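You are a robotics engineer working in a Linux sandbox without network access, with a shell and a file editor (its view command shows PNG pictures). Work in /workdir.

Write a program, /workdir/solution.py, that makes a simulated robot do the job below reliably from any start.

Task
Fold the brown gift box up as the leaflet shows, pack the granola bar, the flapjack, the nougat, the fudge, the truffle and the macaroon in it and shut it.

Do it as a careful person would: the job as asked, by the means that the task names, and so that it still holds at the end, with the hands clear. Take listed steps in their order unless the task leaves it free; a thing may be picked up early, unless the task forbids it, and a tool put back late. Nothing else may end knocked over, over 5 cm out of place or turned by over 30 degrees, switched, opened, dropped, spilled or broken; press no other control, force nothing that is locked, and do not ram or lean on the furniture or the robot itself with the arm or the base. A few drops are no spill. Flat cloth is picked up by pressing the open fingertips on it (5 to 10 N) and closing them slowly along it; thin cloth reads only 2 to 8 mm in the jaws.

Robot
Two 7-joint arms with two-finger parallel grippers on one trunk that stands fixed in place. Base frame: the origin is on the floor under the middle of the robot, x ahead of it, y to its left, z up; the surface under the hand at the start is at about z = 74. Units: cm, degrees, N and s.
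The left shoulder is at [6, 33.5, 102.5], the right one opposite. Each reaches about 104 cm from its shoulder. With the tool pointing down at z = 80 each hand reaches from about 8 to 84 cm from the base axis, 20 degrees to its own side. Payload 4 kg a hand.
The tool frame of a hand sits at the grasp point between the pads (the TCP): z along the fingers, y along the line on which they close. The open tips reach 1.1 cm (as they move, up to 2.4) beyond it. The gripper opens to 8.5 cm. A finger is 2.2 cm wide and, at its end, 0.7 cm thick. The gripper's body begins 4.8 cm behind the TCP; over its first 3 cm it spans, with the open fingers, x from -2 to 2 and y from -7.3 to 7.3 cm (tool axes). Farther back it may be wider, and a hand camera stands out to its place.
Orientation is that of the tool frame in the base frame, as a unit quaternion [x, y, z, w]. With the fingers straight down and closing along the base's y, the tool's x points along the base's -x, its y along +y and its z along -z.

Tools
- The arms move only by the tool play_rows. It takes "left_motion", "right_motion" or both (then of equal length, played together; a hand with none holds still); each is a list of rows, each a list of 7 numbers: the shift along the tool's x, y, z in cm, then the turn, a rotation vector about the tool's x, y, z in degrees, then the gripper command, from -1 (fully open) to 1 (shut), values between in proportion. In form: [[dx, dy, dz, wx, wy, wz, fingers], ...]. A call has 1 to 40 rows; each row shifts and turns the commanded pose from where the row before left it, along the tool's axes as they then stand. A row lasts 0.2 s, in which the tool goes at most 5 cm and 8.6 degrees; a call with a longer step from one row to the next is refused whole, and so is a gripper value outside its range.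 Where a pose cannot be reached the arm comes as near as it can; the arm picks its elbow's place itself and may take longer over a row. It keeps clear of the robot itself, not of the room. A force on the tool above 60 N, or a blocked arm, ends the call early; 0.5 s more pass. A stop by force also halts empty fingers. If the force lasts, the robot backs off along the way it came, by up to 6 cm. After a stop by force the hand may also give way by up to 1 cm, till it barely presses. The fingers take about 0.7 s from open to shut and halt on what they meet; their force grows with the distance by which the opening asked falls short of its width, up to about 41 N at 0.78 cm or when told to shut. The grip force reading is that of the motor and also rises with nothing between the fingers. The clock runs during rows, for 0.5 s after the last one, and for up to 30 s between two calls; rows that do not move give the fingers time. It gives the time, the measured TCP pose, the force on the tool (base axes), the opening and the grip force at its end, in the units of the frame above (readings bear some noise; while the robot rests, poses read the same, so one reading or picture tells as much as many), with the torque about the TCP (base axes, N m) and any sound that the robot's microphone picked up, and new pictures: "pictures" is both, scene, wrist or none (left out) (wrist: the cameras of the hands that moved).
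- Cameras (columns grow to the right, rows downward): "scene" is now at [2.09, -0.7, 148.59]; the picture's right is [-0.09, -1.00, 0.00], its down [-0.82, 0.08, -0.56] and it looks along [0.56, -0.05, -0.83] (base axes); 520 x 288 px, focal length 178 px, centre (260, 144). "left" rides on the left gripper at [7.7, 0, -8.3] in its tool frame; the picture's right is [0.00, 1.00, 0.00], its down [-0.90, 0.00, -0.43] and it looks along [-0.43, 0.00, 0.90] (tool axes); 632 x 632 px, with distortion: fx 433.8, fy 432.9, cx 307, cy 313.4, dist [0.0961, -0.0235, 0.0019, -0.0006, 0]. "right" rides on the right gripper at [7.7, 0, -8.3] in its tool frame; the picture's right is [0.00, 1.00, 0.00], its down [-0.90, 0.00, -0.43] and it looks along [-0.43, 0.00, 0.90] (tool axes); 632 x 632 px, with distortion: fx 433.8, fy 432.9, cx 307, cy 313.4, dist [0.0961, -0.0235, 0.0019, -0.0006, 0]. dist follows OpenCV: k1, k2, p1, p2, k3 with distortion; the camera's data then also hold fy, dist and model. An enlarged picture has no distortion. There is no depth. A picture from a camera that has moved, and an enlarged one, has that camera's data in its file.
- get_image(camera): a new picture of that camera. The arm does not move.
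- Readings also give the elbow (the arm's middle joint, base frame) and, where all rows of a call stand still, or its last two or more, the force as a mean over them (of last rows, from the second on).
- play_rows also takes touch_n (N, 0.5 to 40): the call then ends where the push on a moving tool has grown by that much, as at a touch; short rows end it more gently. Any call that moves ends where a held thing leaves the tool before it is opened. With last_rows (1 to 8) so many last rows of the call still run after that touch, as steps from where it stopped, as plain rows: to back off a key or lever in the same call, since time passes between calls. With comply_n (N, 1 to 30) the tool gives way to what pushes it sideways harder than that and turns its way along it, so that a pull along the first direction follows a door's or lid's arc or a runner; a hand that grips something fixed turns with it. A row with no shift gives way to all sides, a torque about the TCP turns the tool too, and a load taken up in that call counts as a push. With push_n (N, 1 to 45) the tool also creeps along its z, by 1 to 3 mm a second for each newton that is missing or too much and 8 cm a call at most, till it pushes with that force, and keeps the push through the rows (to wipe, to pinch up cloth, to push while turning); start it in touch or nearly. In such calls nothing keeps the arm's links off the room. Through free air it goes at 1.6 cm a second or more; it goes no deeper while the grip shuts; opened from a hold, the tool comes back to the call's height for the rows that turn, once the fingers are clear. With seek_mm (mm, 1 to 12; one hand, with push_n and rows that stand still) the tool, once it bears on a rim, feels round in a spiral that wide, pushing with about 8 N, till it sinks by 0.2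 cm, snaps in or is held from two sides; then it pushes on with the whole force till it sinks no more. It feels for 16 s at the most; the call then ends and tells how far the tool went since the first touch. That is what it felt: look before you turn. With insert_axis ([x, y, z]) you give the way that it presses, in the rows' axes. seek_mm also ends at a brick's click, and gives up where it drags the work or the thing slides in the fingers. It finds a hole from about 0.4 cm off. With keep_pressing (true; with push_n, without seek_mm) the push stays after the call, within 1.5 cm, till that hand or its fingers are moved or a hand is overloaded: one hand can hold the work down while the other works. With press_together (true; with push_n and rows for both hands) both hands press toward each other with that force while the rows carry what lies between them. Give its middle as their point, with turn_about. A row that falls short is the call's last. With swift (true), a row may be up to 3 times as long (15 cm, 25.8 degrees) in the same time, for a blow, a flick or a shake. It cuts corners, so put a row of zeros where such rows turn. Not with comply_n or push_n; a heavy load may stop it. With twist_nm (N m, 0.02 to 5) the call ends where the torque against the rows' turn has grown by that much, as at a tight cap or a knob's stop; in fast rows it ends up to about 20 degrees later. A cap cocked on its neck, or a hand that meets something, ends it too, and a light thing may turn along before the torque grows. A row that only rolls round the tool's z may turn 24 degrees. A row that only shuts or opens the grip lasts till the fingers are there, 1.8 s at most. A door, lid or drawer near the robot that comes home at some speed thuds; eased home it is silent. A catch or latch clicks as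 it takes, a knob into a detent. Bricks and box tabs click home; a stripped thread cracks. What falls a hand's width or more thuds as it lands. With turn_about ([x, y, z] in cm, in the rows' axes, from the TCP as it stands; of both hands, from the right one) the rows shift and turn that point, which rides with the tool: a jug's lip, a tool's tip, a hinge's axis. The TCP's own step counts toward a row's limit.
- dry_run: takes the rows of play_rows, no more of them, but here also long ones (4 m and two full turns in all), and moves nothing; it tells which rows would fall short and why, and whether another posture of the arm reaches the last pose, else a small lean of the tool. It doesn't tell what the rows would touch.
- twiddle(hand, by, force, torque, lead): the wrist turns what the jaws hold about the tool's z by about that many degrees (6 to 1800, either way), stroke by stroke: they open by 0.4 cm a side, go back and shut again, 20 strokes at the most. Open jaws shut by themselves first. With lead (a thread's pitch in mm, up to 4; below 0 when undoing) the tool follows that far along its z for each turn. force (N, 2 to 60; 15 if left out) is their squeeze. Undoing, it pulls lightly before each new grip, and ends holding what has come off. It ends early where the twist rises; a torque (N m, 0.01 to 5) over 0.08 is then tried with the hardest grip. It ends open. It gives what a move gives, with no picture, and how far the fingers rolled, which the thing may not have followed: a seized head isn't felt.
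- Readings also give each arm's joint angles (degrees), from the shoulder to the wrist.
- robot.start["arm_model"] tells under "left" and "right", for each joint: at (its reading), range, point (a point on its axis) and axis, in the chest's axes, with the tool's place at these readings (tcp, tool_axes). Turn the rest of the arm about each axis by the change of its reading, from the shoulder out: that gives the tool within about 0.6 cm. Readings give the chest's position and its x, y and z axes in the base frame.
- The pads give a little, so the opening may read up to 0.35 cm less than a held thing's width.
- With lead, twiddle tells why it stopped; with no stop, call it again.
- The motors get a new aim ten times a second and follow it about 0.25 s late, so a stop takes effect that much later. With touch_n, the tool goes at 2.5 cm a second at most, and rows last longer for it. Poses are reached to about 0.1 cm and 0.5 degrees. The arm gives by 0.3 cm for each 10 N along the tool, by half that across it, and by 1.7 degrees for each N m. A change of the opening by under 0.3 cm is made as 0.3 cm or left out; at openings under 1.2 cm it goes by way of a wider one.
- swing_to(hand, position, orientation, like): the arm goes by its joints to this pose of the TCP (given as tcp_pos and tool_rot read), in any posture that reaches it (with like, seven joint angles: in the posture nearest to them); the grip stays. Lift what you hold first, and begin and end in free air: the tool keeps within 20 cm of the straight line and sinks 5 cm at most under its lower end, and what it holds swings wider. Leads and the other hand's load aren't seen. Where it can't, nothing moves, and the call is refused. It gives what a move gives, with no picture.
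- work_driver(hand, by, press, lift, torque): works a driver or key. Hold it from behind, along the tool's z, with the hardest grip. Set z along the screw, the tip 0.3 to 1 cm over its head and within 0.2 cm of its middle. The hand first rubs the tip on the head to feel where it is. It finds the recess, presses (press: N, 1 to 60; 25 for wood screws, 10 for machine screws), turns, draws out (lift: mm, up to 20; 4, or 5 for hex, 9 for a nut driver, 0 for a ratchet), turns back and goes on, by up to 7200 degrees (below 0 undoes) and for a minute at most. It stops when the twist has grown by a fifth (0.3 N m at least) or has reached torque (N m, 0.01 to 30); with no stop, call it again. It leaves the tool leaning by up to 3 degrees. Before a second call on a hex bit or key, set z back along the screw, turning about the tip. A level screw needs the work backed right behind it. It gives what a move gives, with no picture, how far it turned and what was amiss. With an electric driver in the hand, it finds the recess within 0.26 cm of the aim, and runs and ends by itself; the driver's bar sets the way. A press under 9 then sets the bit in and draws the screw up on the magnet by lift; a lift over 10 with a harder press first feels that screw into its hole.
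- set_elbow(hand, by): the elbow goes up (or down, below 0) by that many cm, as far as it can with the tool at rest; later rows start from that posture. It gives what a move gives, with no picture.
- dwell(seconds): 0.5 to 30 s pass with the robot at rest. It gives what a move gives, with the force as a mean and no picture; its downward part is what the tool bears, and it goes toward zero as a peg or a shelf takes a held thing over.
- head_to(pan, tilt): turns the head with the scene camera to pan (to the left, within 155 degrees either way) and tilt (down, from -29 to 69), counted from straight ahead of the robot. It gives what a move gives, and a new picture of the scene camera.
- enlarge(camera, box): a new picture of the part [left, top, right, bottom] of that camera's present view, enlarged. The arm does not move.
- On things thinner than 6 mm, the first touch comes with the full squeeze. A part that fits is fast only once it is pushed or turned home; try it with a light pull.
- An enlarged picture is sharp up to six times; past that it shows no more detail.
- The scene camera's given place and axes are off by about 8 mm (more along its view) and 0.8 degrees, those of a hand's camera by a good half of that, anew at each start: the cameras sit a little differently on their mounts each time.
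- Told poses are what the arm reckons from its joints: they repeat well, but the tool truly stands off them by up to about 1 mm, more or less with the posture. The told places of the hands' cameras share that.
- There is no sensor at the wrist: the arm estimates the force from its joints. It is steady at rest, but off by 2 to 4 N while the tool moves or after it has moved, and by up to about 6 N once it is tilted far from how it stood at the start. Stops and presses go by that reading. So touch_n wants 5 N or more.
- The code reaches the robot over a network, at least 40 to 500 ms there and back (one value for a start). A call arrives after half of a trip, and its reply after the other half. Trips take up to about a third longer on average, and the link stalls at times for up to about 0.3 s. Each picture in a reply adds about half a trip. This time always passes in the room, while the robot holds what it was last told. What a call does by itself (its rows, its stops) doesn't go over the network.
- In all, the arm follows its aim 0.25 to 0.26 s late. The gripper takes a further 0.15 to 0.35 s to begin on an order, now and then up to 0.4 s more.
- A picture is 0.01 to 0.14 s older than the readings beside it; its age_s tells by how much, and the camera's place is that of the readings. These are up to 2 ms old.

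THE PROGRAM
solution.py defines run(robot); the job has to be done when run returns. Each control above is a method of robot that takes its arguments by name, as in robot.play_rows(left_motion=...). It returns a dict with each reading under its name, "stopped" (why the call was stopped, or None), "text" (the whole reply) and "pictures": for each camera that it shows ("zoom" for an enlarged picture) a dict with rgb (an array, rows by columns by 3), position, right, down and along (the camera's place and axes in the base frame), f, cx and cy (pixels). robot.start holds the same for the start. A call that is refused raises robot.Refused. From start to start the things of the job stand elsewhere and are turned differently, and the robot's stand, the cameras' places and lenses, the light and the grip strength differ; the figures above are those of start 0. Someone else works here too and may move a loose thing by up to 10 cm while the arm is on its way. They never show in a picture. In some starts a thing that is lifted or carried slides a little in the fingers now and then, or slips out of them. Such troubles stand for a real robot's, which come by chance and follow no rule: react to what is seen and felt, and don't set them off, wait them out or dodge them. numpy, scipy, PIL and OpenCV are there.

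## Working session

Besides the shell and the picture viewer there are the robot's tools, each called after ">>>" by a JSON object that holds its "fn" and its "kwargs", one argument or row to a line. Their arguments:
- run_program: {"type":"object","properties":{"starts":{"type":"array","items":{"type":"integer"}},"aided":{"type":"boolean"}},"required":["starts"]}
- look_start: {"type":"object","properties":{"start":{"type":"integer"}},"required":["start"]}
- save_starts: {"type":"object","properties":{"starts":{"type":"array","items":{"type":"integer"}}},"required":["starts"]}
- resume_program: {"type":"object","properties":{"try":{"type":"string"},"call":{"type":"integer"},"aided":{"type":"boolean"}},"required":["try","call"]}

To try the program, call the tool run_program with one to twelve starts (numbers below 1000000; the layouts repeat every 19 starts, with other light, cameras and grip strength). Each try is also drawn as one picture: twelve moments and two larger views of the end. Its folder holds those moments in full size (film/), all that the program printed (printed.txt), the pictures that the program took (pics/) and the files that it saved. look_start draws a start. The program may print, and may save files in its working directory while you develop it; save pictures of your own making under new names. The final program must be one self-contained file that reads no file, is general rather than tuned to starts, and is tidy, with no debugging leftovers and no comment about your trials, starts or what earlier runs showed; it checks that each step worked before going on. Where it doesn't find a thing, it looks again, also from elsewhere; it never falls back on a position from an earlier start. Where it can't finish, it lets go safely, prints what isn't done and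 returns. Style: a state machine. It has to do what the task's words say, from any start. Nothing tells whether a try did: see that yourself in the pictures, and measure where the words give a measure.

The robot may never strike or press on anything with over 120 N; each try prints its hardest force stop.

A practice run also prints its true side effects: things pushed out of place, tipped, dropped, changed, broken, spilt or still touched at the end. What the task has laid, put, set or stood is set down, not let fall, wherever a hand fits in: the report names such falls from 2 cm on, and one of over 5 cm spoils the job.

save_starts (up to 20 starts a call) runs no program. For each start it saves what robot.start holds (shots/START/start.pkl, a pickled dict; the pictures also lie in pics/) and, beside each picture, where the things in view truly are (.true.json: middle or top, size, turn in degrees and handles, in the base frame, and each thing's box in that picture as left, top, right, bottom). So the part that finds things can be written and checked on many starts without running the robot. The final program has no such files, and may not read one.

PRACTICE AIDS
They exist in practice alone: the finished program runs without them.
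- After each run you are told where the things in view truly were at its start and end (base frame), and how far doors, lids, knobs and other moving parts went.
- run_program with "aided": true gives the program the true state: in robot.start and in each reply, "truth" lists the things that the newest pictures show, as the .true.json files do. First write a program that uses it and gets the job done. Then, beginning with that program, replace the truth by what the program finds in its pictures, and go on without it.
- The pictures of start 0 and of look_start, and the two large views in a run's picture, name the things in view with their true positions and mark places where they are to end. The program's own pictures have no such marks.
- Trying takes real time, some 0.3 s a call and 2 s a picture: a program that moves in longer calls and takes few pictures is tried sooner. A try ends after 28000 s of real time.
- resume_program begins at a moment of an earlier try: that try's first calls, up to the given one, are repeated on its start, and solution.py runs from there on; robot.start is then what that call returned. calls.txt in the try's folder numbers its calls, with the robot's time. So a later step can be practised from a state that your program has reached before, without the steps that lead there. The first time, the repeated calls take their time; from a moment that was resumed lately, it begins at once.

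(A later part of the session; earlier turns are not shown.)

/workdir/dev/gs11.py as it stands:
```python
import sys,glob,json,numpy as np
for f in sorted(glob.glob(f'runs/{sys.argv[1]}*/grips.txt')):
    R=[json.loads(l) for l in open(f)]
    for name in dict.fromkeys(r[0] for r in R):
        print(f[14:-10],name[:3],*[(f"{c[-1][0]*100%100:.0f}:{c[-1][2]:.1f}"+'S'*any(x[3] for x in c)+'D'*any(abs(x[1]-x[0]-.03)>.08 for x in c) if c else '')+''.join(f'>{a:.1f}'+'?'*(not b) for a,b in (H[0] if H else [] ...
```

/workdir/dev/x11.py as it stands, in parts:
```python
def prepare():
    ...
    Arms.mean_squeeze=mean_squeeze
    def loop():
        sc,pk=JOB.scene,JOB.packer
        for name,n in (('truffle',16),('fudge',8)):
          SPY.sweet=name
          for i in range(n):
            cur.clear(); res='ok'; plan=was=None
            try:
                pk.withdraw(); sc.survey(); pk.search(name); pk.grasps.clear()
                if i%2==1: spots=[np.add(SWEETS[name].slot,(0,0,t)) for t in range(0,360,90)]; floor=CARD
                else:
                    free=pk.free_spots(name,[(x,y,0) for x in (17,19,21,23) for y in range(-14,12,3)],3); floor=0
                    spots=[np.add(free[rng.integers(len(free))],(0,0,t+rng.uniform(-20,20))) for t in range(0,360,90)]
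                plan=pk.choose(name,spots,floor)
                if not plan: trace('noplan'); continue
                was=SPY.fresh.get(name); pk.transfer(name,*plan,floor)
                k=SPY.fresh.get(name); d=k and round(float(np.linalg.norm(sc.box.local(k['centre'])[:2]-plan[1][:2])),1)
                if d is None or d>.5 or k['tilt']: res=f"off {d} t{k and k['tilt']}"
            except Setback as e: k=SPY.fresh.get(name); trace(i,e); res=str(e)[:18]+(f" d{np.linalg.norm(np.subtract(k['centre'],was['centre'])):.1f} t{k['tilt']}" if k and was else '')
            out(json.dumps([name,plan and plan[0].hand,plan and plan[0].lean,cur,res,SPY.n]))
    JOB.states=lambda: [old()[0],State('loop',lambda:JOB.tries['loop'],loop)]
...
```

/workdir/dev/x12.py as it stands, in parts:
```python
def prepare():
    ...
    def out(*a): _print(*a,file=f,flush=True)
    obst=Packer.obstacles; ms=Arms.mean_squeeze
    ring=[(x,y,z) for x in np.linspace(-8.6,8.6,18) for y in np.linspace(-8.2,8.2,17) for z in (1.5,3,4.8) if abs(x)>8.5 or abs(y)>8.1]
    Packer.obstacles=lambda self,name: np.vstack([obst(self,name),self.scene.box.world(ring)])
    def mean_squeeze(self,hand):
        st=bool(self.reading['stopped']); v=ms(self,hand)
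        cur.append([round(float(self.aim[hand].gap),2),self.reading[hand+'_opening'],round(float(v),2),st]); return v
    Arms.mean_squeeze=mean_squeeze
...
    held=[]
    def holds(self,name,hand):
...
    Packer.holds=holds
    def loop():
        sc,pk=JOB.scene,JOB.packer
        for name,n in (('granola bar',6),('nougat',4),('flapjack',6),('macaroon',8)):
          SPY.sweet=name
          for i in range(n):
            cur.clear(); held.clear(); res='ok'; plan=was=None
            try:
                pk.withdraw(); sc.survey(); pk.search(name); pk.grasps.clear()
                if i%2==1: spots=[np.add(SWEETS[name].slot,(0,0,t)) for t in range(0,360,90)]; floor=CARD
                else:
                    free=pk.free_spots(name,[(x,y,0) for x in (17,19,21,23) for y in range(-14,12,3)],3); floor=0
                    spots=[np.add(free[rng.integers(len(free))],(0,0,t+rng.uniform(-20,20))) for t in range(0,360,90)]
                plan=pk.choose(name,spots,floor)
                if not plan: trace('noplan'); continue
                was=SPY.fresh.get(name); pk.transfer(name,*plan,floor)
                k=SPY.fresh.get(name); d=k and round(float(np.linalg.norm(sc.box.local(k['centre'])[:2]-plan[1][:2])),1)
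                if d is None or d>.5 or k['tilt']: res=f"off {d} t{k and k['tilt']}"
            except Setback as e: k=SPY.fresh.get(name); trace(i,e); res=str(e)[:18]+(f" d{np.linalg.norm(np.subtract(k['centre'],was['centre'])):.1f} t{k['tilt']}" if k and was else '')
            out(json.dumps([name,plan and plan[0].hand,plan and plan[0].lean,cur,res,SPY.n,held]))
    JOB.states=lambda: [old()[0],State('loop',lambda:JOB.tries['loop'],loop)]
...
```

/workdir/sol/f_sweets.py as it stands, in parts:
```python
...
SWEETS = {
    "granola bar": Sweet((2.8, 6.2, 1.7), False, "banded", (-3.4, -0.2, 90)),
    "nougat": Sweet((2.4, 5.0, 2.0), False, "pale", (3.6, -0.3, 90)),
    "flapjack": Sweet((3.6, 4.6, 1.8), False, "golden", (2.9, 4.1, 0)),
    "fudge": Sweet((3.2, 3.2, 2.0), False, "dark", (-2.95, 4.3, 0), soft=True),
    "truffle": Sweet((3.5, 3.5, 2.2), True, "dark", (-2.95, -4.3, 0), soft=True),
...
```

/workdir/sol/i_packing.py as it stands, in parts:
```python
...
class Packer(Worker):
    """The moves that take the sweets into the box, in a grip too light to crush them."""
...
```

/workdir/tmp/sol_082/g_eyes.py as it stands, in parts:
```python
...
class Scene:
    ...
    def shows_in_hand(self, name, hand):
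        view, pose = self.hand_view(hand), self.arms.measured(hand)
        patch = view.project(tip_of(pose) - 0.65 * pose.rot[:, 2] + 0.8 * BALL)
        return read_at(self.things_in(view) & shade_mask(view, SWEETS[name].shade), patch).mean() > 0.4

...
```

>>> {"fn": "run_program", "kwargs": {
  "starts": [140,113,117,83,86,138],
  "aided": true
}}

```text
start 140: the program ran to its end; ended at 1036 s after 713 calls; force stops 0; side effects: none; picture: runs/082_start140/film.png
truly, at the start (base frame, cm): brown gift box middle [43.5, -13.4, 74.1], turned 21.0 degrees; granola bar middle [61.6, 13.8, 74.8], turned 173.0 degrees; brown gift box inside top [43.4, -13.2, 74.3], turned 21.0 degrees; flapjack middle [70.0, 8.1, 74.9], turned -94.0 degrees; nougat middle [67.0, -21.7, 75.0], turned -147.0 degrees; fudge middle [72.2, -28.0, 75.0], turned 168.0 degrees; truffle middle [67.6, -40.1, 75.1], turned -121.0 degrees; macaroon middle [60.4, -5.7, 75.1], turned 63.0 degrees; brown gift box right lid wing middle [45.2, 9.8, 74.1], turned to 0.0 degrees (shut 90.0, open 0.0); brown gift box right back ear middle [49.9, 0.4, 74.1], turned to 0.0 degrees (shut 90.0, open 0.0); brown gift box inner wall middle [49.3, -28.3, 74.1], turned to 0.0 degrees (shut 90.0, open 0.0); brown gift box wall top middle [48.3, -25.8, 74.1], turned to -0.0 degrees (shut 90.0, open 0.0); brown gift box front wall middle [47.3, -23.2, 74.1], turned to -0.0 degrees (shut 90.0, open 0.0); brown gift box lid middle [36.0, 5.8, 74.1], turned to -0.0 degrees (shut 90.0, open 0.0); brown gift box left front ear middle [37.1, -27.4, 74.1], turned to -0.0 degrees (shut 90.0, open 0.0); brown gift box back wall middle [39.6, -3.5, 74.1], turned to -0.0 degrees (shut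 90.0, open 0.0)
truly, at the end (base frame, cm): brown gift box middle [43.5, -13.4, 74.1], turned 21.0 degrees; granola bar middle [61.6, 13.8, 74.8], turned 173.0 degrees; brown gift box inside top [43.4, -13.2, 74.3], turned 21.0 degrees; flapjack middle [70.0, 8.1, 74.9], turned -94.0 degrees; nougat middle [67.0, -21.7, 75.0], turned -147.0 degrees; fudge middle [39.2, -10.4, 75.3], turned 21.0 degrees; truffle middle [42.3, -18.4, 75.4], turned 28.0 degrees; macaroon middle [60.4, -5.7, 75.1], turned 63.0 degrees; brown gift box inner wall middle [49.3, -28.3, 74.1], turned to 0.0 degrees (shut 90.0, open 0.0); brown gift box wall top middle [48.3, -25.8, 74.1], turned to -0.0 degrees (shut 90.0, open 0.0); brown gift box front wall middle [47.3, -23.2, 74.1], turned to -0.0 degrees (shut 90.0, open 0.0); brown gift box left front ear middle [37.1, -27.4, 74.2], turned to -0.0 degrees (shut 90.0, open 0.0); brown gift box right front ear middle [57.7, -19.4, 74.2], turned to -0.0 degrees (shut 90.0, open 0.0); brown gift box left side middle [33.2, -17.4, 74.2], turned to 0.0 degrees (shut 90.0, open 0.0); brown gift box right side middle [53.8, -9.4, 74.1], turned to 0.0 degrees (shut 90.0, open 0.0); brown gift box lid flap middle [32.5, 14.8, 74.1], turned to 0.0 degrees (shut 90.0, open 0.0)
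truly, parts that move: brown gift box right lid wing turns from 90 (shut) to 0 (open) degrees: 0 at the start, 0 to 0 on the way, 0 at the end; brown gift box right back ear turns from 90 (shut) to 0 (open) degrees: 0 at the start, 0 to 0 on the way, 0 at the end; brown gift box inner wall turns from 90 (shut) to 0 (open) degrees: 0 at the start, 0 to 0 on the way, 0 at the end; brown gift box wall top turns from 90 (shut) to 0 (open) degrees: -0 at the start, -0 to -0 on the way, -0 at the end; brown gift box front wall turns from 90 (shut) to 0 (open) degrees: -0 at the start, -0 to -0 on the way, -0 at the end; brown gift box lid turns from 90 (shut) to 0 (open) degrees: -0 at the start, -0 to -0 on the way, -0 at the end; brown gift box left front ear turns from 90 (shut) to 0 (open) degrees: -0 at the start, -0 to -0 on the way, -0 at the end; brown gift box back wall turns from 90 (shut) to 0 (open) degrees: -0 at the start, -0 to -0 on the way, 0 at the end

start 113: the program ran to its end; ended at 1026 s after 767 calls; force stops 0; side effects: none; picture: runs/082_start113/film.png
truly, at the start (base frame, cm): brown gift box middle [46.6, -14.1, 74.1], turned -10.0 degrees; granola bar middle [68.0, 22.2, 74.8], turned 65.0 degrees; brown gift box inside top [46.6, -13.9, 74.3], turned -10.0 degrees; flapjack middle [70.9, 12.0, 74.9], turned 75.0 degrees; nougat middle [70.2, -4.1, 75.0], turned -85.0 degrees; fudge middle [66.7, -18.7, 75.0], turned -163.0 degrees; truffle middle [76.1, -25.3, 75.1], turned -136.0 degrees; macaroon middle [65.6, -10.9, 75.1], turned 126.0 degrees; brown gift box front wall middle [44.7, -24.5, 74.1], turned to -0.0 degrees (shut 90.0, open 0.0); brown gift box wall top middle [44.2, -27.2, 74.1], turned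 to -0.0 degrees (shut 90.0, open 0.0); brown gift box inner wall middle [43.8, -29.9, 74.1], turned to 0.0 degrees (shut 90.0, open 0.0); brown gift box lid flap middle [52.0, 15.6, 74.1], turned to 0.0 degrees (shut 90.0, open 0.0); brown gift box right front ear middle [55.6, -26.6, 74.1], turned to -0.0 degrees (shut 90.0, open 0.0); brown gift box lid middle [50.3, 6.2, 74.1], turned to 0.0 degrees (shut 90.0, open 0.0); brown gift box left front ear middle [33.8, -22.7, 74.1], turned to -0.0 degrees (shut 90.0, open 0.0); brown gift box right side middle [57.5, -16.1, 74.1], turned to 0.0 degrees (shut 90.0, open 0.0)
truly, at the end (base frame, cm): brown gift box middle [46.6, -14.1, 74.1], turned -10.0 degrees; granola bar middle [68.0, 22.2, 74.8], turned 65.0 degrees; brown gift box inside top [46.6, -13.9, 74.3], turned -10.0 degrees; flapjack middle [70.9, 12.0, 74.9], turned 75.0 degrees; nougat middle [70.2, -4.1, 75.0], turned -85.0 degrees; fudge middle [44.4, -9.4, 75.3], turned -100.0 degrees; truffle middle [42.8, -18.1, 75.4], turned 14.0 degrees; macaroon middle [65.6, -10.9, 75.1], turned 126.0 degrees; brown gift box inner wall middle [43.8, -29.9, 74.2], turned to -0.0 degrees (shut 90.0, open 0.0); brown gift box wall top middle [44.2, -27.2, 74.2], turned to -0.0 degrees (shut 90.0, open 0.0); brown gift box front wall middle [44.7, -24.5, 74.2], turned to 0.0 degrees (shut 90.0, open 0.0); brown gift box right front ear middle [55.6, -26.7, 74.2], turned to -0.0 degrees (shut 90.0, open 0.0); brown gift box left front ear middle [33.8, -22.7, 74.2], turned to -0.0 degrees (shut 90.0, open 0.0); brown gift box right side middle [57.5, -16.1, 74.2], turned to 0.0 degrees (shut 90.0, open 0.0); brown gift box left side middle [35.7, -12.1, 74.2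], turned to 0.0 degrees (shut 90.0, open 0.0); brown gift box lid flap middle [52.0, 15.6, 74.1], turned to 0.0 degrees (shut 90.0, open 0.0)
truly, parts that move: brown gift box front wall turns from 90 (shut) to 0 (open) degrees: -0 at the start, -0 to -0 on the way, 0 at the end; brown gift box wall top turns from 90 (shut) to 0 (open) degrees: -0 at the start, -0 to -0 on the way, -0 at the end; brown gift box inner wall turns from 90 (shut) to 0 (open) degrees: 0 at the start, 0 to 0 on the way, -0 at the end; brown gift box lid flap turns from 90 (shut) to 0 (open) degrees: 0 at the start, 0 to 0 on the way, 0 at the end; brown gift box right front ear turns from 90 (shut) to 0 (open) degrees: -0 at the start, -0 to -0 on the way, -0 at the end; brown gift box lid turns from 90 (shut) to 0 (open) degrees: 0 at the start, 0 to 0 on the way, -0 at the end; brown gift box left front ear turns from 90 (shut) to 0 (open) degrees: -0 at the start, -0 to -0 on the way, -0 at the end; brown gift box right side turns from 90 (shut) to 0 (open) degrees: 0 at the start, 0 to 0 on the way, 0 at the end

start 117: the program ran to its end; ended at 1062 s after 748 calls; force stops 0; side effects: none; picture: runs/082_start117/film.png
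truly, at the start (base frame, cm): brown gift box middle [40.7, 1.6, 74.1], turned 12.0 degrees; granola bar middle [67.7, 3.7, 74.8], turned -18.0 degrees; brown gift box inside top [40.6, 1.7, 74.3], turned 12.0 degrees; flapjack middle [60.5, -1.9, 74.9], turned 47.0 degrees; nougat middle [55.9, 21.2, 75.0], turned 107.0 degrees; fudge middle [59.7, 11.0, 75.0], turned -165.0 degrees; truffle middle [61.1, -9.6, 75.1], turned -59.0 degrees; macaroon middle [64.2, -16.8, 75.1], turned 28.0 degrees; brown gift box right lid wing middle [46.0, 24.2, 74.1], turned to 0.0 degrees (shut 90.0, open 0.0); brown gift box right back ear middle [49.2, 14.2, 74.1], turned to 0.0 degrees (shut 90.0, open 0.0); brown gift box lid middle [36.2, 21.7, 74.1], turned to 0.0 degrees (shut 90.0, open 0.0); brown gift box back wall middle [38.4, 11.9, 74.1], turned to -0.0 degrees (shut 90.0, open 0.0); brown gift box lid flap middle [34.2, 31.1, 74.1], turned to 0.0 degrees (shut 90.0, open 0.0); brown gift box right side middle [51.5, 3.9, 74.1], turned to 0.0 degrees (shut 90.0, open 0.0); brown gift box inner wall middle [44.1, -14.1, 74.1], turned to 0.0 degrees (shut 90.0, open 0.0); brown gift box wall top middle [43.5, -11.5, 74.1], turned to -0.0 degrees (shut 90.0, open 0.0)
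truly, at the end (base frame, cm): brown gift box middle [40.7, 1.6, 74.1], turned 12.0 degrees; granola bar middle [67.7, 3.7, 74.8], turned -18.0 degrees; brown gift box inside top [40.7, 1.7, 74.3], turned 12.0 degrees; flapjack middle [60.5, -1.9, 74.9], turned 47.0 degrees; nougat middle [55.9, 21.2, 75.0], turned 107.0 degrees; fudge middle [37.0, 5.4, 75.3], turned -167.0 degrees; truffle middle [38.7, -3.5, 75.4], turned -58.0 degrees; macaroon middle [64.2, -16.8, 75.1], turned 28.0 degrees; brown gift box lid flap middle [34.2, 31.1, 74.1], turned to 0.0 degrees (shut 90.0, open 0.0); brown gift box right lid wing middle [46.0, 24.2, 74.1], turned to 0.0 degrees (shut 90.0, open 0.0); brown gift box inner wall middle [44.2, -14.1, 74.2], turned to -0.0 degrees (shut 90.0, open 0.0); brown gift box lid middle [36.3, 21.7, 74.1], turned to -0.0 degrees (shut 90.0, open 0.0); brown gift box wall top middle [43.6, -11.4, 74.2], turned to -0.0 degrees (shut 90.0, open 0.0); brown gift box front wall middle [43.0, -8.8, 74.2], turned to 0.0 degrees (shut 90.0, open 0.0); brown gift box left front ear middle [32.2, -11.3, 74.2], turned to -0.0 degrees (shut 90.0, open 0.0); brown gift box right back ear middle [49.3, 14.2, 74.2], turned to 0.0 degrees (shut 90.0, open 0.0)
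truly, parts that move: brown gift box right lid wing turns from 90 (shut) to 0 (open) degrees: 0 at the start, 0 to 0 on the way, 0 at the end; brown gift box right back ear turns from 90 (shut) to 0 (open) degrees: 0 at the start, 0 to 0 on the way, 0 at the end; brown gift box lid turns from 90 (shut) to 0 (open) degrees: 0 at the start, 0 to 0 on the way, -0 at the end; brown gift box back wall turns from 90 (shut) to 0 (open) degrees: -0 at the start, -0 to -0 on the way, 0 at the end; brown gift box lid flap turns from 90 (shut) to 0 (open) degrees: 0 at the start, 0 to 0 on the way, 0 at the end; brown gift box right side turns from 90 (shut) to 0 (open) degrees: 0 at the start, 0 to 0 on the way, 0 at the end; brown gift box inner wall turns from 90 (shut) to 0 (open) degrees: 0 at the start, 0 to 0 on the way, -0 at the end; brown gift box wall top turns from 90 (shut) to 0 (open) degrees: -0 at the start, -0 to -0 on the way, -0 at the end

start 83: the program ran to its end; ended at 1018 s after 767 calls; force stops 0; side effects: none; picture: runs/082_start83/film.png
truly, at the start (base frame, cm): brown gift box middle [43.5, -13.4, 74.1], turned 21.0 degrees; granola bar middle [61.6, 13.8, 74.8], turned 173.0 degrees; brown gift box inside top [43.4, -13.2, 74.3], turned 21.0 degrees; flapjack middle [70.0, 8.1, 74.9], turned -94.0 degrees; nougat middle [67.0, -21.6, 75.0], turned -147.0 degrees; fudge middle [72.2, -28.0, 75.0], turned 168.0 degrees; truffle middle [67.6, -40.1, 75.1], turned -121.0 degrees; macaroon middle [60.4, -5.7, 75.1], turned 63.0 degrees; brown gift box right lid wing middle [45.2, 9.8, 74.1], turned to 0.0 degrees (shut 90.0, open 0.0); brown gift box right back ear middle [49.9, 0.4, 74.1], turned to 0.0 degrees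 (shut 90.0, open 0.0); brown gift box lid middle [36.0, 5.8, 74.1], turned to -0.0 degrees (shut 90.0, open 0.0); brown gift box lid flap middle [32.5, 14.8, 74.1], turned to 0.0 degrees (shut 90.0, open 0.0); brown gift box inner wall middle [49.3, -28.3, 74.1], turned to 0.0 degrees (shut 90.0, open 0.0); brown gift box back wall middle [39.6, -3.5, 74.1], turned to -0.0 degrees (shut 90.0, open 0.0); brown gift box wall top middle [48.3, -25.8, 74.1], turned to -0.0 degrees (shut 90.0, open 0.0); brown gift box left front ear middle [37.1, -27.4, 74.1], turned to -0.0 degrees (shut 90.0, open 0.0)
truly, at the end (base frame, cm): brown gift box middle [43.4, -13.4, 74.1], turned 21.0 degrees; granola bar middle [61.6, 13.8, 74.8], turned 173.0 degrees; brown gift box inside top [43.4, -13.2, 74.3], turned 21.0 degrees; flapjack middle [70.0, 8.1, 74.9], turned -94.0 degrees; nougat middle [67.0, -21.6, 75.0], turned -147.0 degrees; fudge middle [39.1, -10.4, 75.3], turned 111.0 degrees; truffle middle [42.3, -18.4, 75.4], turned 25.0 degrees; macaroon middle [60.4, -5.7, 75.1], turned 63.0 degrees; brown gift box inner wall middle [49.3, -28.3, 74.1], turned to 0.0 degrees (shut 90.0, open 0.0); brown gift box wall top middle [48.3, -25.8, 74.1], turned to -0.0 degrees (shut 90.0, open 0.0); brown gift box front wall middle [47.3, -23.2, 74.1], turned to -0.0 degrees (shut 90.0, open 0.0); brown gift box left front ear middle [37.0, -27.4, 74.2], turned to -0.0 degrees (shut 90.0, open 0.0); brown gift box right front ear middle [57.6, -19.4, 74.1], turned to -0.0 degrees (shut 90.0, open 0.0); brown gift box left side middle [33.1, -17.4, 74.2], turned to 0.0 degrees (shut 90.0, open 0.0); brown gift box right side middle [53.7, -9.4, 74.1], turned to 0.0 degrees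 (shut 90.0, open 0.0); brown gift box lid flap middle [32.5, 14.8, 74.1], turned to 0.0 degrees (shut 90.0, open 0.0)
truly, parts that move: brown gift box right lid wing turns from 90 (shut) to 0 (open) degrees: 0 at the start, 0 to 0 on the way, 0 at the end; brown gift box right back ear turns from 90 (shut) to 0 (open) degrees: 0 at the start, 0 to 0 on the way, 0 at the end; brown gift box lid turns from 90 (shut) to 0 (open) degrees: -0 at the start, -0 to -0 on the way, -0 at the end; brown gift box lid flap turns from 90 (shut) to 0 (open) degrees: 0 at the start, 0 to 0 on the way, 0 at the end; brown gift box inner wall turns from 90 (shut) to 0 (open) degrees: 0 at the start, 0 to 0 on the way, 0 at the end; brown gift box back wall turns from 90 (shut) to 0 (open) degrees: -0 at the start, -0 to -0 on the way, 0 at the end; brown gift box wall top turns from 90 (shut) to 0 (open) degrees: -0 at the start, -0 to -0 on the way, -0 at the end; brown gift box left front ear turns from 90 (shut) to 0 (open) degrees: -0 at the start, -0 to -0 on the way, -0 at the end

start 86: the program ran to its end; ended at 1126 s after 739 calls; force stops 0; side effects: none; picture: runs/082_start86/film.png
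truly, at the start (base frame, cm): brown gift box middle [41.8, -7.4, 74.1], turned 1.0 degrees; granola bar middle [67.0, 10.8, 74.8], turned 177.0 degrees; brown gift box inside top [41.8, -7.3, 74.3], turned 1.0 degrees; flapjack middle [60.2, 11.6, 74.9], turned 103.0 degrees; nougat middle [54.3, -31.0, 75.0], turned -69.0 degrees; fudge middle [67.8, -18.8, 75.0], turned -131.0 degrees; truffle middle [60.0, -15.6, 75.1], turned -11.0 degrees; macaroon middle [65.5, -0.6, 75.1], turned -177.0 degrees; brown gift box right lid wing middle [51.3, 13.8, 74.1], turned to 0.0 degrees (shut 90.0, open 0.0); brown gift box right back ear middle [52.6, 3.4, 74.1], turned to 0.0 degrees (shut 90.0, open 0.0); brown gift box lid middle [41.3, 13.2, 74.1], turned to 0.0 degrees (shut 90.0, open 0.0); brown gift box back wall middle [41.6, 3.1, 74.1], turned to -0.0 degrees (shut 90.0, open 0.0); brown gift box lid flap middle [41.0, 22.8, 74.1], turned to 0.0 degrees (shut 90.0, open 0.0); brown gift box inner wall middle [42.2, -23.4, 74.1], turned to 0.0 degrees (shut 90.0, open 0.0); brown gift box wall top middle [42.2, -20.7, 74.1], turned to -0.0 degrees (shut 90.0, open 0.0); brown gift box front wall middle [42.1, -18.0, 74.1], turned to -0.0 degrees (shut 90.0, open 0.0)
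truly, at the end (base frame, cm): brown gift box middle [41.8, -7.4, 74.1], turned 1.0 degrees; granola bar middle [67.0, 10.8, 74.8], turned 177.0 degrees; brown gift box inside top [41.8, -7.3, 74.3], turned 1.0 degrees; flapjack middle [60.2, 11.6, 74.9], turned 103.0 degrees; nougat middle [54.3, -31.0, 75.0], turned -69.0 degrees; fudge middle [38.7, -3.2, 75.3], turned -88.0 degrees; truffle middle [38.9, -11.9, 75.4], turned -81.0 degrees; macaroon middle [65.5, -0.6, 75.1], turned -177.0 degrees; brown gift box inner wall middle [42.2, -23.4, 74.1], turned to 0.0 degrees (shut 90.0, open 0.0); brown gift box wall top middle [42.2, -20.7, 74.1], turned to -0.0 degrees (shut 90.0, open 0.0); brown gift box front wall middle [42.1, -18.0, 74.1], turned to -0.0 degrees (shut 90.0, open 0.0); brown gift box right front ear middle [53.2, -17.9, 74.1], turned to -0.0 degrees (shut 90.0, open 0.0); brown gift box lid flap middle [41.0, 22.8, 74.1], turned to 0.0 degrees (shut 90.0, open 0.0); brown gift box left front ear middle [31.1, -18.5, 74.2], turned to -0.0 degrees (shut 90.0, open 0.0); brown gift box right lid wing middle [51.3, 13.8, 74.1], turned to 0.0 degrees (shut 90.0, open 0.0); brown gift box right side middle [52.9, -7.1, 74.1], turned to 0.0 degrees (shut 90.0, open 0.0)
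truly, parts that move: brown gift box right lid wing turns from 90 (shut) to 0 (open) degrees: 0 at the start, 0 to 0 on the way, 0 at the end; brown gift box right back ear turns from 90 (shut) to 0 (open) degrees: 0 at the start, 0 to 0 on the way, 0 at the end; brown gift box lid turns from 90 (shut) to 0 (open) degrees: 0 at the start, 0 to 0 on the way, -0 at the end; brown gift box back wall turns from 90 (shut) to 0 (open) degrees: -0 at the start, -0 to -0 on the way, 0 at the end; brown gift box lid flap turns from 90 (shut) to 0 (open) degrees: 0 at the start, 0 to 0 on the way, 0 at the end; brown gift box inner wall turns from 90 (shut) to 0 (open) degrees: 0 at the start, 0 to 0 on the way, 0 at the end; brown gift box wall top turns from 90 (shut) to 0 (open) degrees: -0 at the start, -0 to -0 on the way, -0 at the end; brown gift box front wall turns from 90 (shut) to 0 (open) degrees: -0 at the start, -0 to -0 on the way, -0 at the end

start 138: the program ran to its end; ended at 1186 s after 828 calls; force stops 0; side effects: none; picture: runs/082_start138/film.png
truly, at the start (base frame, cm): brown gift box middle [39.6, -11.4, 74.1], turned -20.0 degrees; granola bar middle [63.2, 28.0, 74.8], turned -150.0 degrees; brown gift box inside top [39.7, -11.3, 74.3], turned -20.0 degrees; flapjack middle [60.2, 13.6, 74.9], turned 131.0 degrees; nougat middle [68.0, 19.4, 75.0], turned -164.0 degrees; fudge middle [67.0, 2.4, 75.0], turned 140.0 degrees; truffle middle [54.7, -22.8, 75.1], turned 6.0 degrees; macaroon middle [60.7, -11.3, 75.1], turned 177.0 degrees; brown gift box lid flap middle [49.7, 17.0, 74.1], turned to 0.0 degrees (shut 90.0, open 0.0); brown gift box right front ear middle [46.4, -25.3, 74.1], turned to -0.0 degrees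 (shut 90.0, open 0.0); brown gift box right side middle [50.0, -15.1, 74.1], turned to 0.0 degrees (shut 90.0, open 0.0); brown gift box lid middle [46.5, 8.0, 74.1], turned to 0.0 degrees (shut 90.0, open 0.0); brown gift box left lid wing middle [37.2, 11.7, 74.1], turned to 0.0 degrees (shut 90.0, open 0.0); brown gift box front wall middle [36.1, -21.4, 74.1], turned to -0.0 degrees (shut 90.0, open 0.0); brown gift box wall top middle [35.2, -24.0, 74.1], turned to -0.0 degrees (shut 90.0, open 0.0); brown gift box inner wall middle [34.3, -26.5, 74.1], turned to 0.0 degrees (shut 90.0, open 0.0)
truly, at the end (base frame, cm): brown gift box middle [39.6, -11.4, 74.1], turned -20.0 degrees; granola bar middle [63.2, 28.0, 74.8], turned -150.0 degrees; brown gift box inside top [39.7, -11.3, 74.3], turned -20.0 degrees; flapjack middle [60.2, 13.6, 74.9], turned 131.0 degrees; nougat middle [68.0, 19.4, 75.0], turned -164.0 degrees; fudge middle [38.2, -6.1, 75.3], turned -20.0 degrees; truffle middle [35.3, -14.5, 75.4], turned 49.0 degrees; macaroon middle [65.6, -6.7, 75.1], turned -177.0 degrees; brown gift box right front ear middle [46.4, -25.2, 74.2], turned to 0.0 degrees (shut 90.0, open 0.0); brown gift box inner wall middle [34.2, -26.5, 74.1], turned to 0.0 degrees (shut 90.0, open 0.0); brown gift box wall top middle [35.1, -24.0, 74.1], turned to -0.0 degrees (shut 90.0, open 0.0); brown gift box front wall middle [36.1, -21.4, 74.1], turned to -0.0 degrees (shut 90.0, open 0.0); brown gift box right side middle [50.0, -15.1, 74.1], turned to 0.0 degrees (shut 90.0, open 0.0); brown gift box lid flap middle [49.7, 17.1, 74.1], turned to 0.0 degrees (shut 90.0, open 0.0); brown gift box left front ear middle [25.6, -17.8, 74.2], turned to 0.0 degrees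 (shut 90.0, open 0.0); brown gift box right back ear middle [53.5, -5.2, 74.2], turned to 0.0 degrees (shut 90.0, open 0.0)
truly, parts that move: brown gift box lid flap turns from 90 (shut) to 0 (open) degrees: 0 at the start, 0 to 0 on the way, 0 at the end; brown gift box right front ear turns from 90 (shut) to 0 (open) degrees: -0 at the start, -0 to -0 on the way, 0 at the end; brown gift box right side turns from 90 (shut) to 0 (open) degrees: 0 at the start, 0 to 0 on the way, 0 at the end; brown gift box lid turns from 90 (shut) to 0 (open) degrees: 0 at the start, 0 to 0 on the way, -0 at the end; brown gift box left lid wing turns from 90 (shut) to 0 (open) degrees: 0 at the start, 0 to 0 on the way, -0 at the end; brown gift box front wall turns from 90 (shut) to 0 (open) degrees: -0 at the start, -0 to -0 on the way, -0 at the end; brown gift box wall top turns from 90 (shut) to 0 (open) degrees: -0 at the start, -0 to -0 on the way, -0 at the end; brown gift box inner wall turns from 90 (shut) to 0 (open) degrees: 0 at the start, 0 to 0 on the way, 0 at the end
```

```bash
cd /workdir && cp tmp/solution_071.py solution.py; python dev/gs11.py $(ls runs | tail -1 | cut -c1-3)
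```

```text
113 tru 36:0.7 45:0.9 36:1.0 39:0.9 42:1.0 42:0.8 42:0.9 42:1.2 39:1.2 42:1.1 39:0.8 45:0.8 39:1.4 33:1.3 45:0.8 42:1.1
113 fud 15:1.0 12:1.4 15:0.9 15:1.0 15:1.1 12:1.2 12:1.7 15:0.8
117 tru 42:1.2 42:1.2 36:0.8 45:0.6 42:0.9 42:0.8 42:1.6 36:1.1 45:0.6 42:0.9 33:1.4 42:1.0 42:0.7 36:1.4 42:0.5 42:0.7
117 fud 12:1.2 15:0.7 15:1.1 15:0.9 12:1.3 15:0.9 12:1.1 15:0.7
138 tru 39:1.0 36:0.9 42:0.8 42:0.7 42:0.6 42:0.8 30:1.0 36:1.1 39:1.1 36:1.2 45:0.6 39:1.1 39:1.6 39:0.8 45:0.9 45:0.6
138 fud 12:1.4 12:1.4 15:0.6 15:0.7 12:1.2 12:1.6 15:0.7 12:1.5
140 tru 45:0.5 33:1.2 42:1.2 39:0.7 42:1.0 45:0.7 45:0.7 42:1.1 45:0.5 42:1.2 42:0.6 42:0.9 42:0.9 45:0.5 39:0.6 45:0.6
140 fud 15:0.8 15:0.9 12:1.5 15:1.0 12:1.4 15:0.8 12:1.5 15:0.7
83 tru 45:0.7 36:0.9 42:1.1 39:0.8 39:0.9 42:0.7 45:0.6 45:0.7 36:1.2 42:0.8 33:1.2 45:0.6 45:0.5 36:1.4 36:1.1 45:0.6
83 fud 15:0.8 12:1.3 15:0.7 12:1.3 15:0.9 12:1.0 15:1.1 12:1.4
86 tru 39:0.6 42:0.8 30:1.2 42:1.1 42:1.1 42:0.8 33:0.9 42:1.3 42:1.2 42:1.3 45:0.6 42:1.0 42:1.1 42:1.1 45:0.7 39:1.0
86 fud 15:0.8 12:1.4 15:1.2 15:0.9 15:1.1 12:1.2 12:1.2 15:0.7
```

```bash
cd /workdir; cp -r sol tmp/sol_082; python - <<'P'
s=open('dev/x11.py').read()
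s=s.replace("(('truffle',16),('fudge',8))","(('granola bar',6),('nougat',4),('flapjack',6),('macaroon',8))")
s=s.replace("    def loop():","""    for n in SWEETS: SWEETS[n]=SWEETS[n]._replace(soft=True)
    held=[]
    def holds(self,name,hand):
        v=ms(self.arms,hand); s=bool(self.scene.shows_in_hand(name,hand)); held.append([round(float(v),2),s]); return v>.25 or s
    Packer.holds=holds
    def loop():""")
s=s.replace("cur.clear();","cur.clear(); held.clear();").replace("cur,res,SPY.n]))","cur,res,SPY.n,held]))")
open('dev/x12.py','w').write(s)
s=open('dev/gs11.py').read()
s=s.replace("for n,h,lean,c,res,k in R","for n,h,lean,c,res,k,*H in R").replace("+(f'[{res} @{k}]'","+''.join(f'>{a:.1f}'+'?'*(not b) for a,b in (H[0] if H else []))+(f'[{res} @{k}]'")
open('dev/gs11.py','w').write(s)
P
dev/mk dev/x12.py
```

```text
(no output)
```

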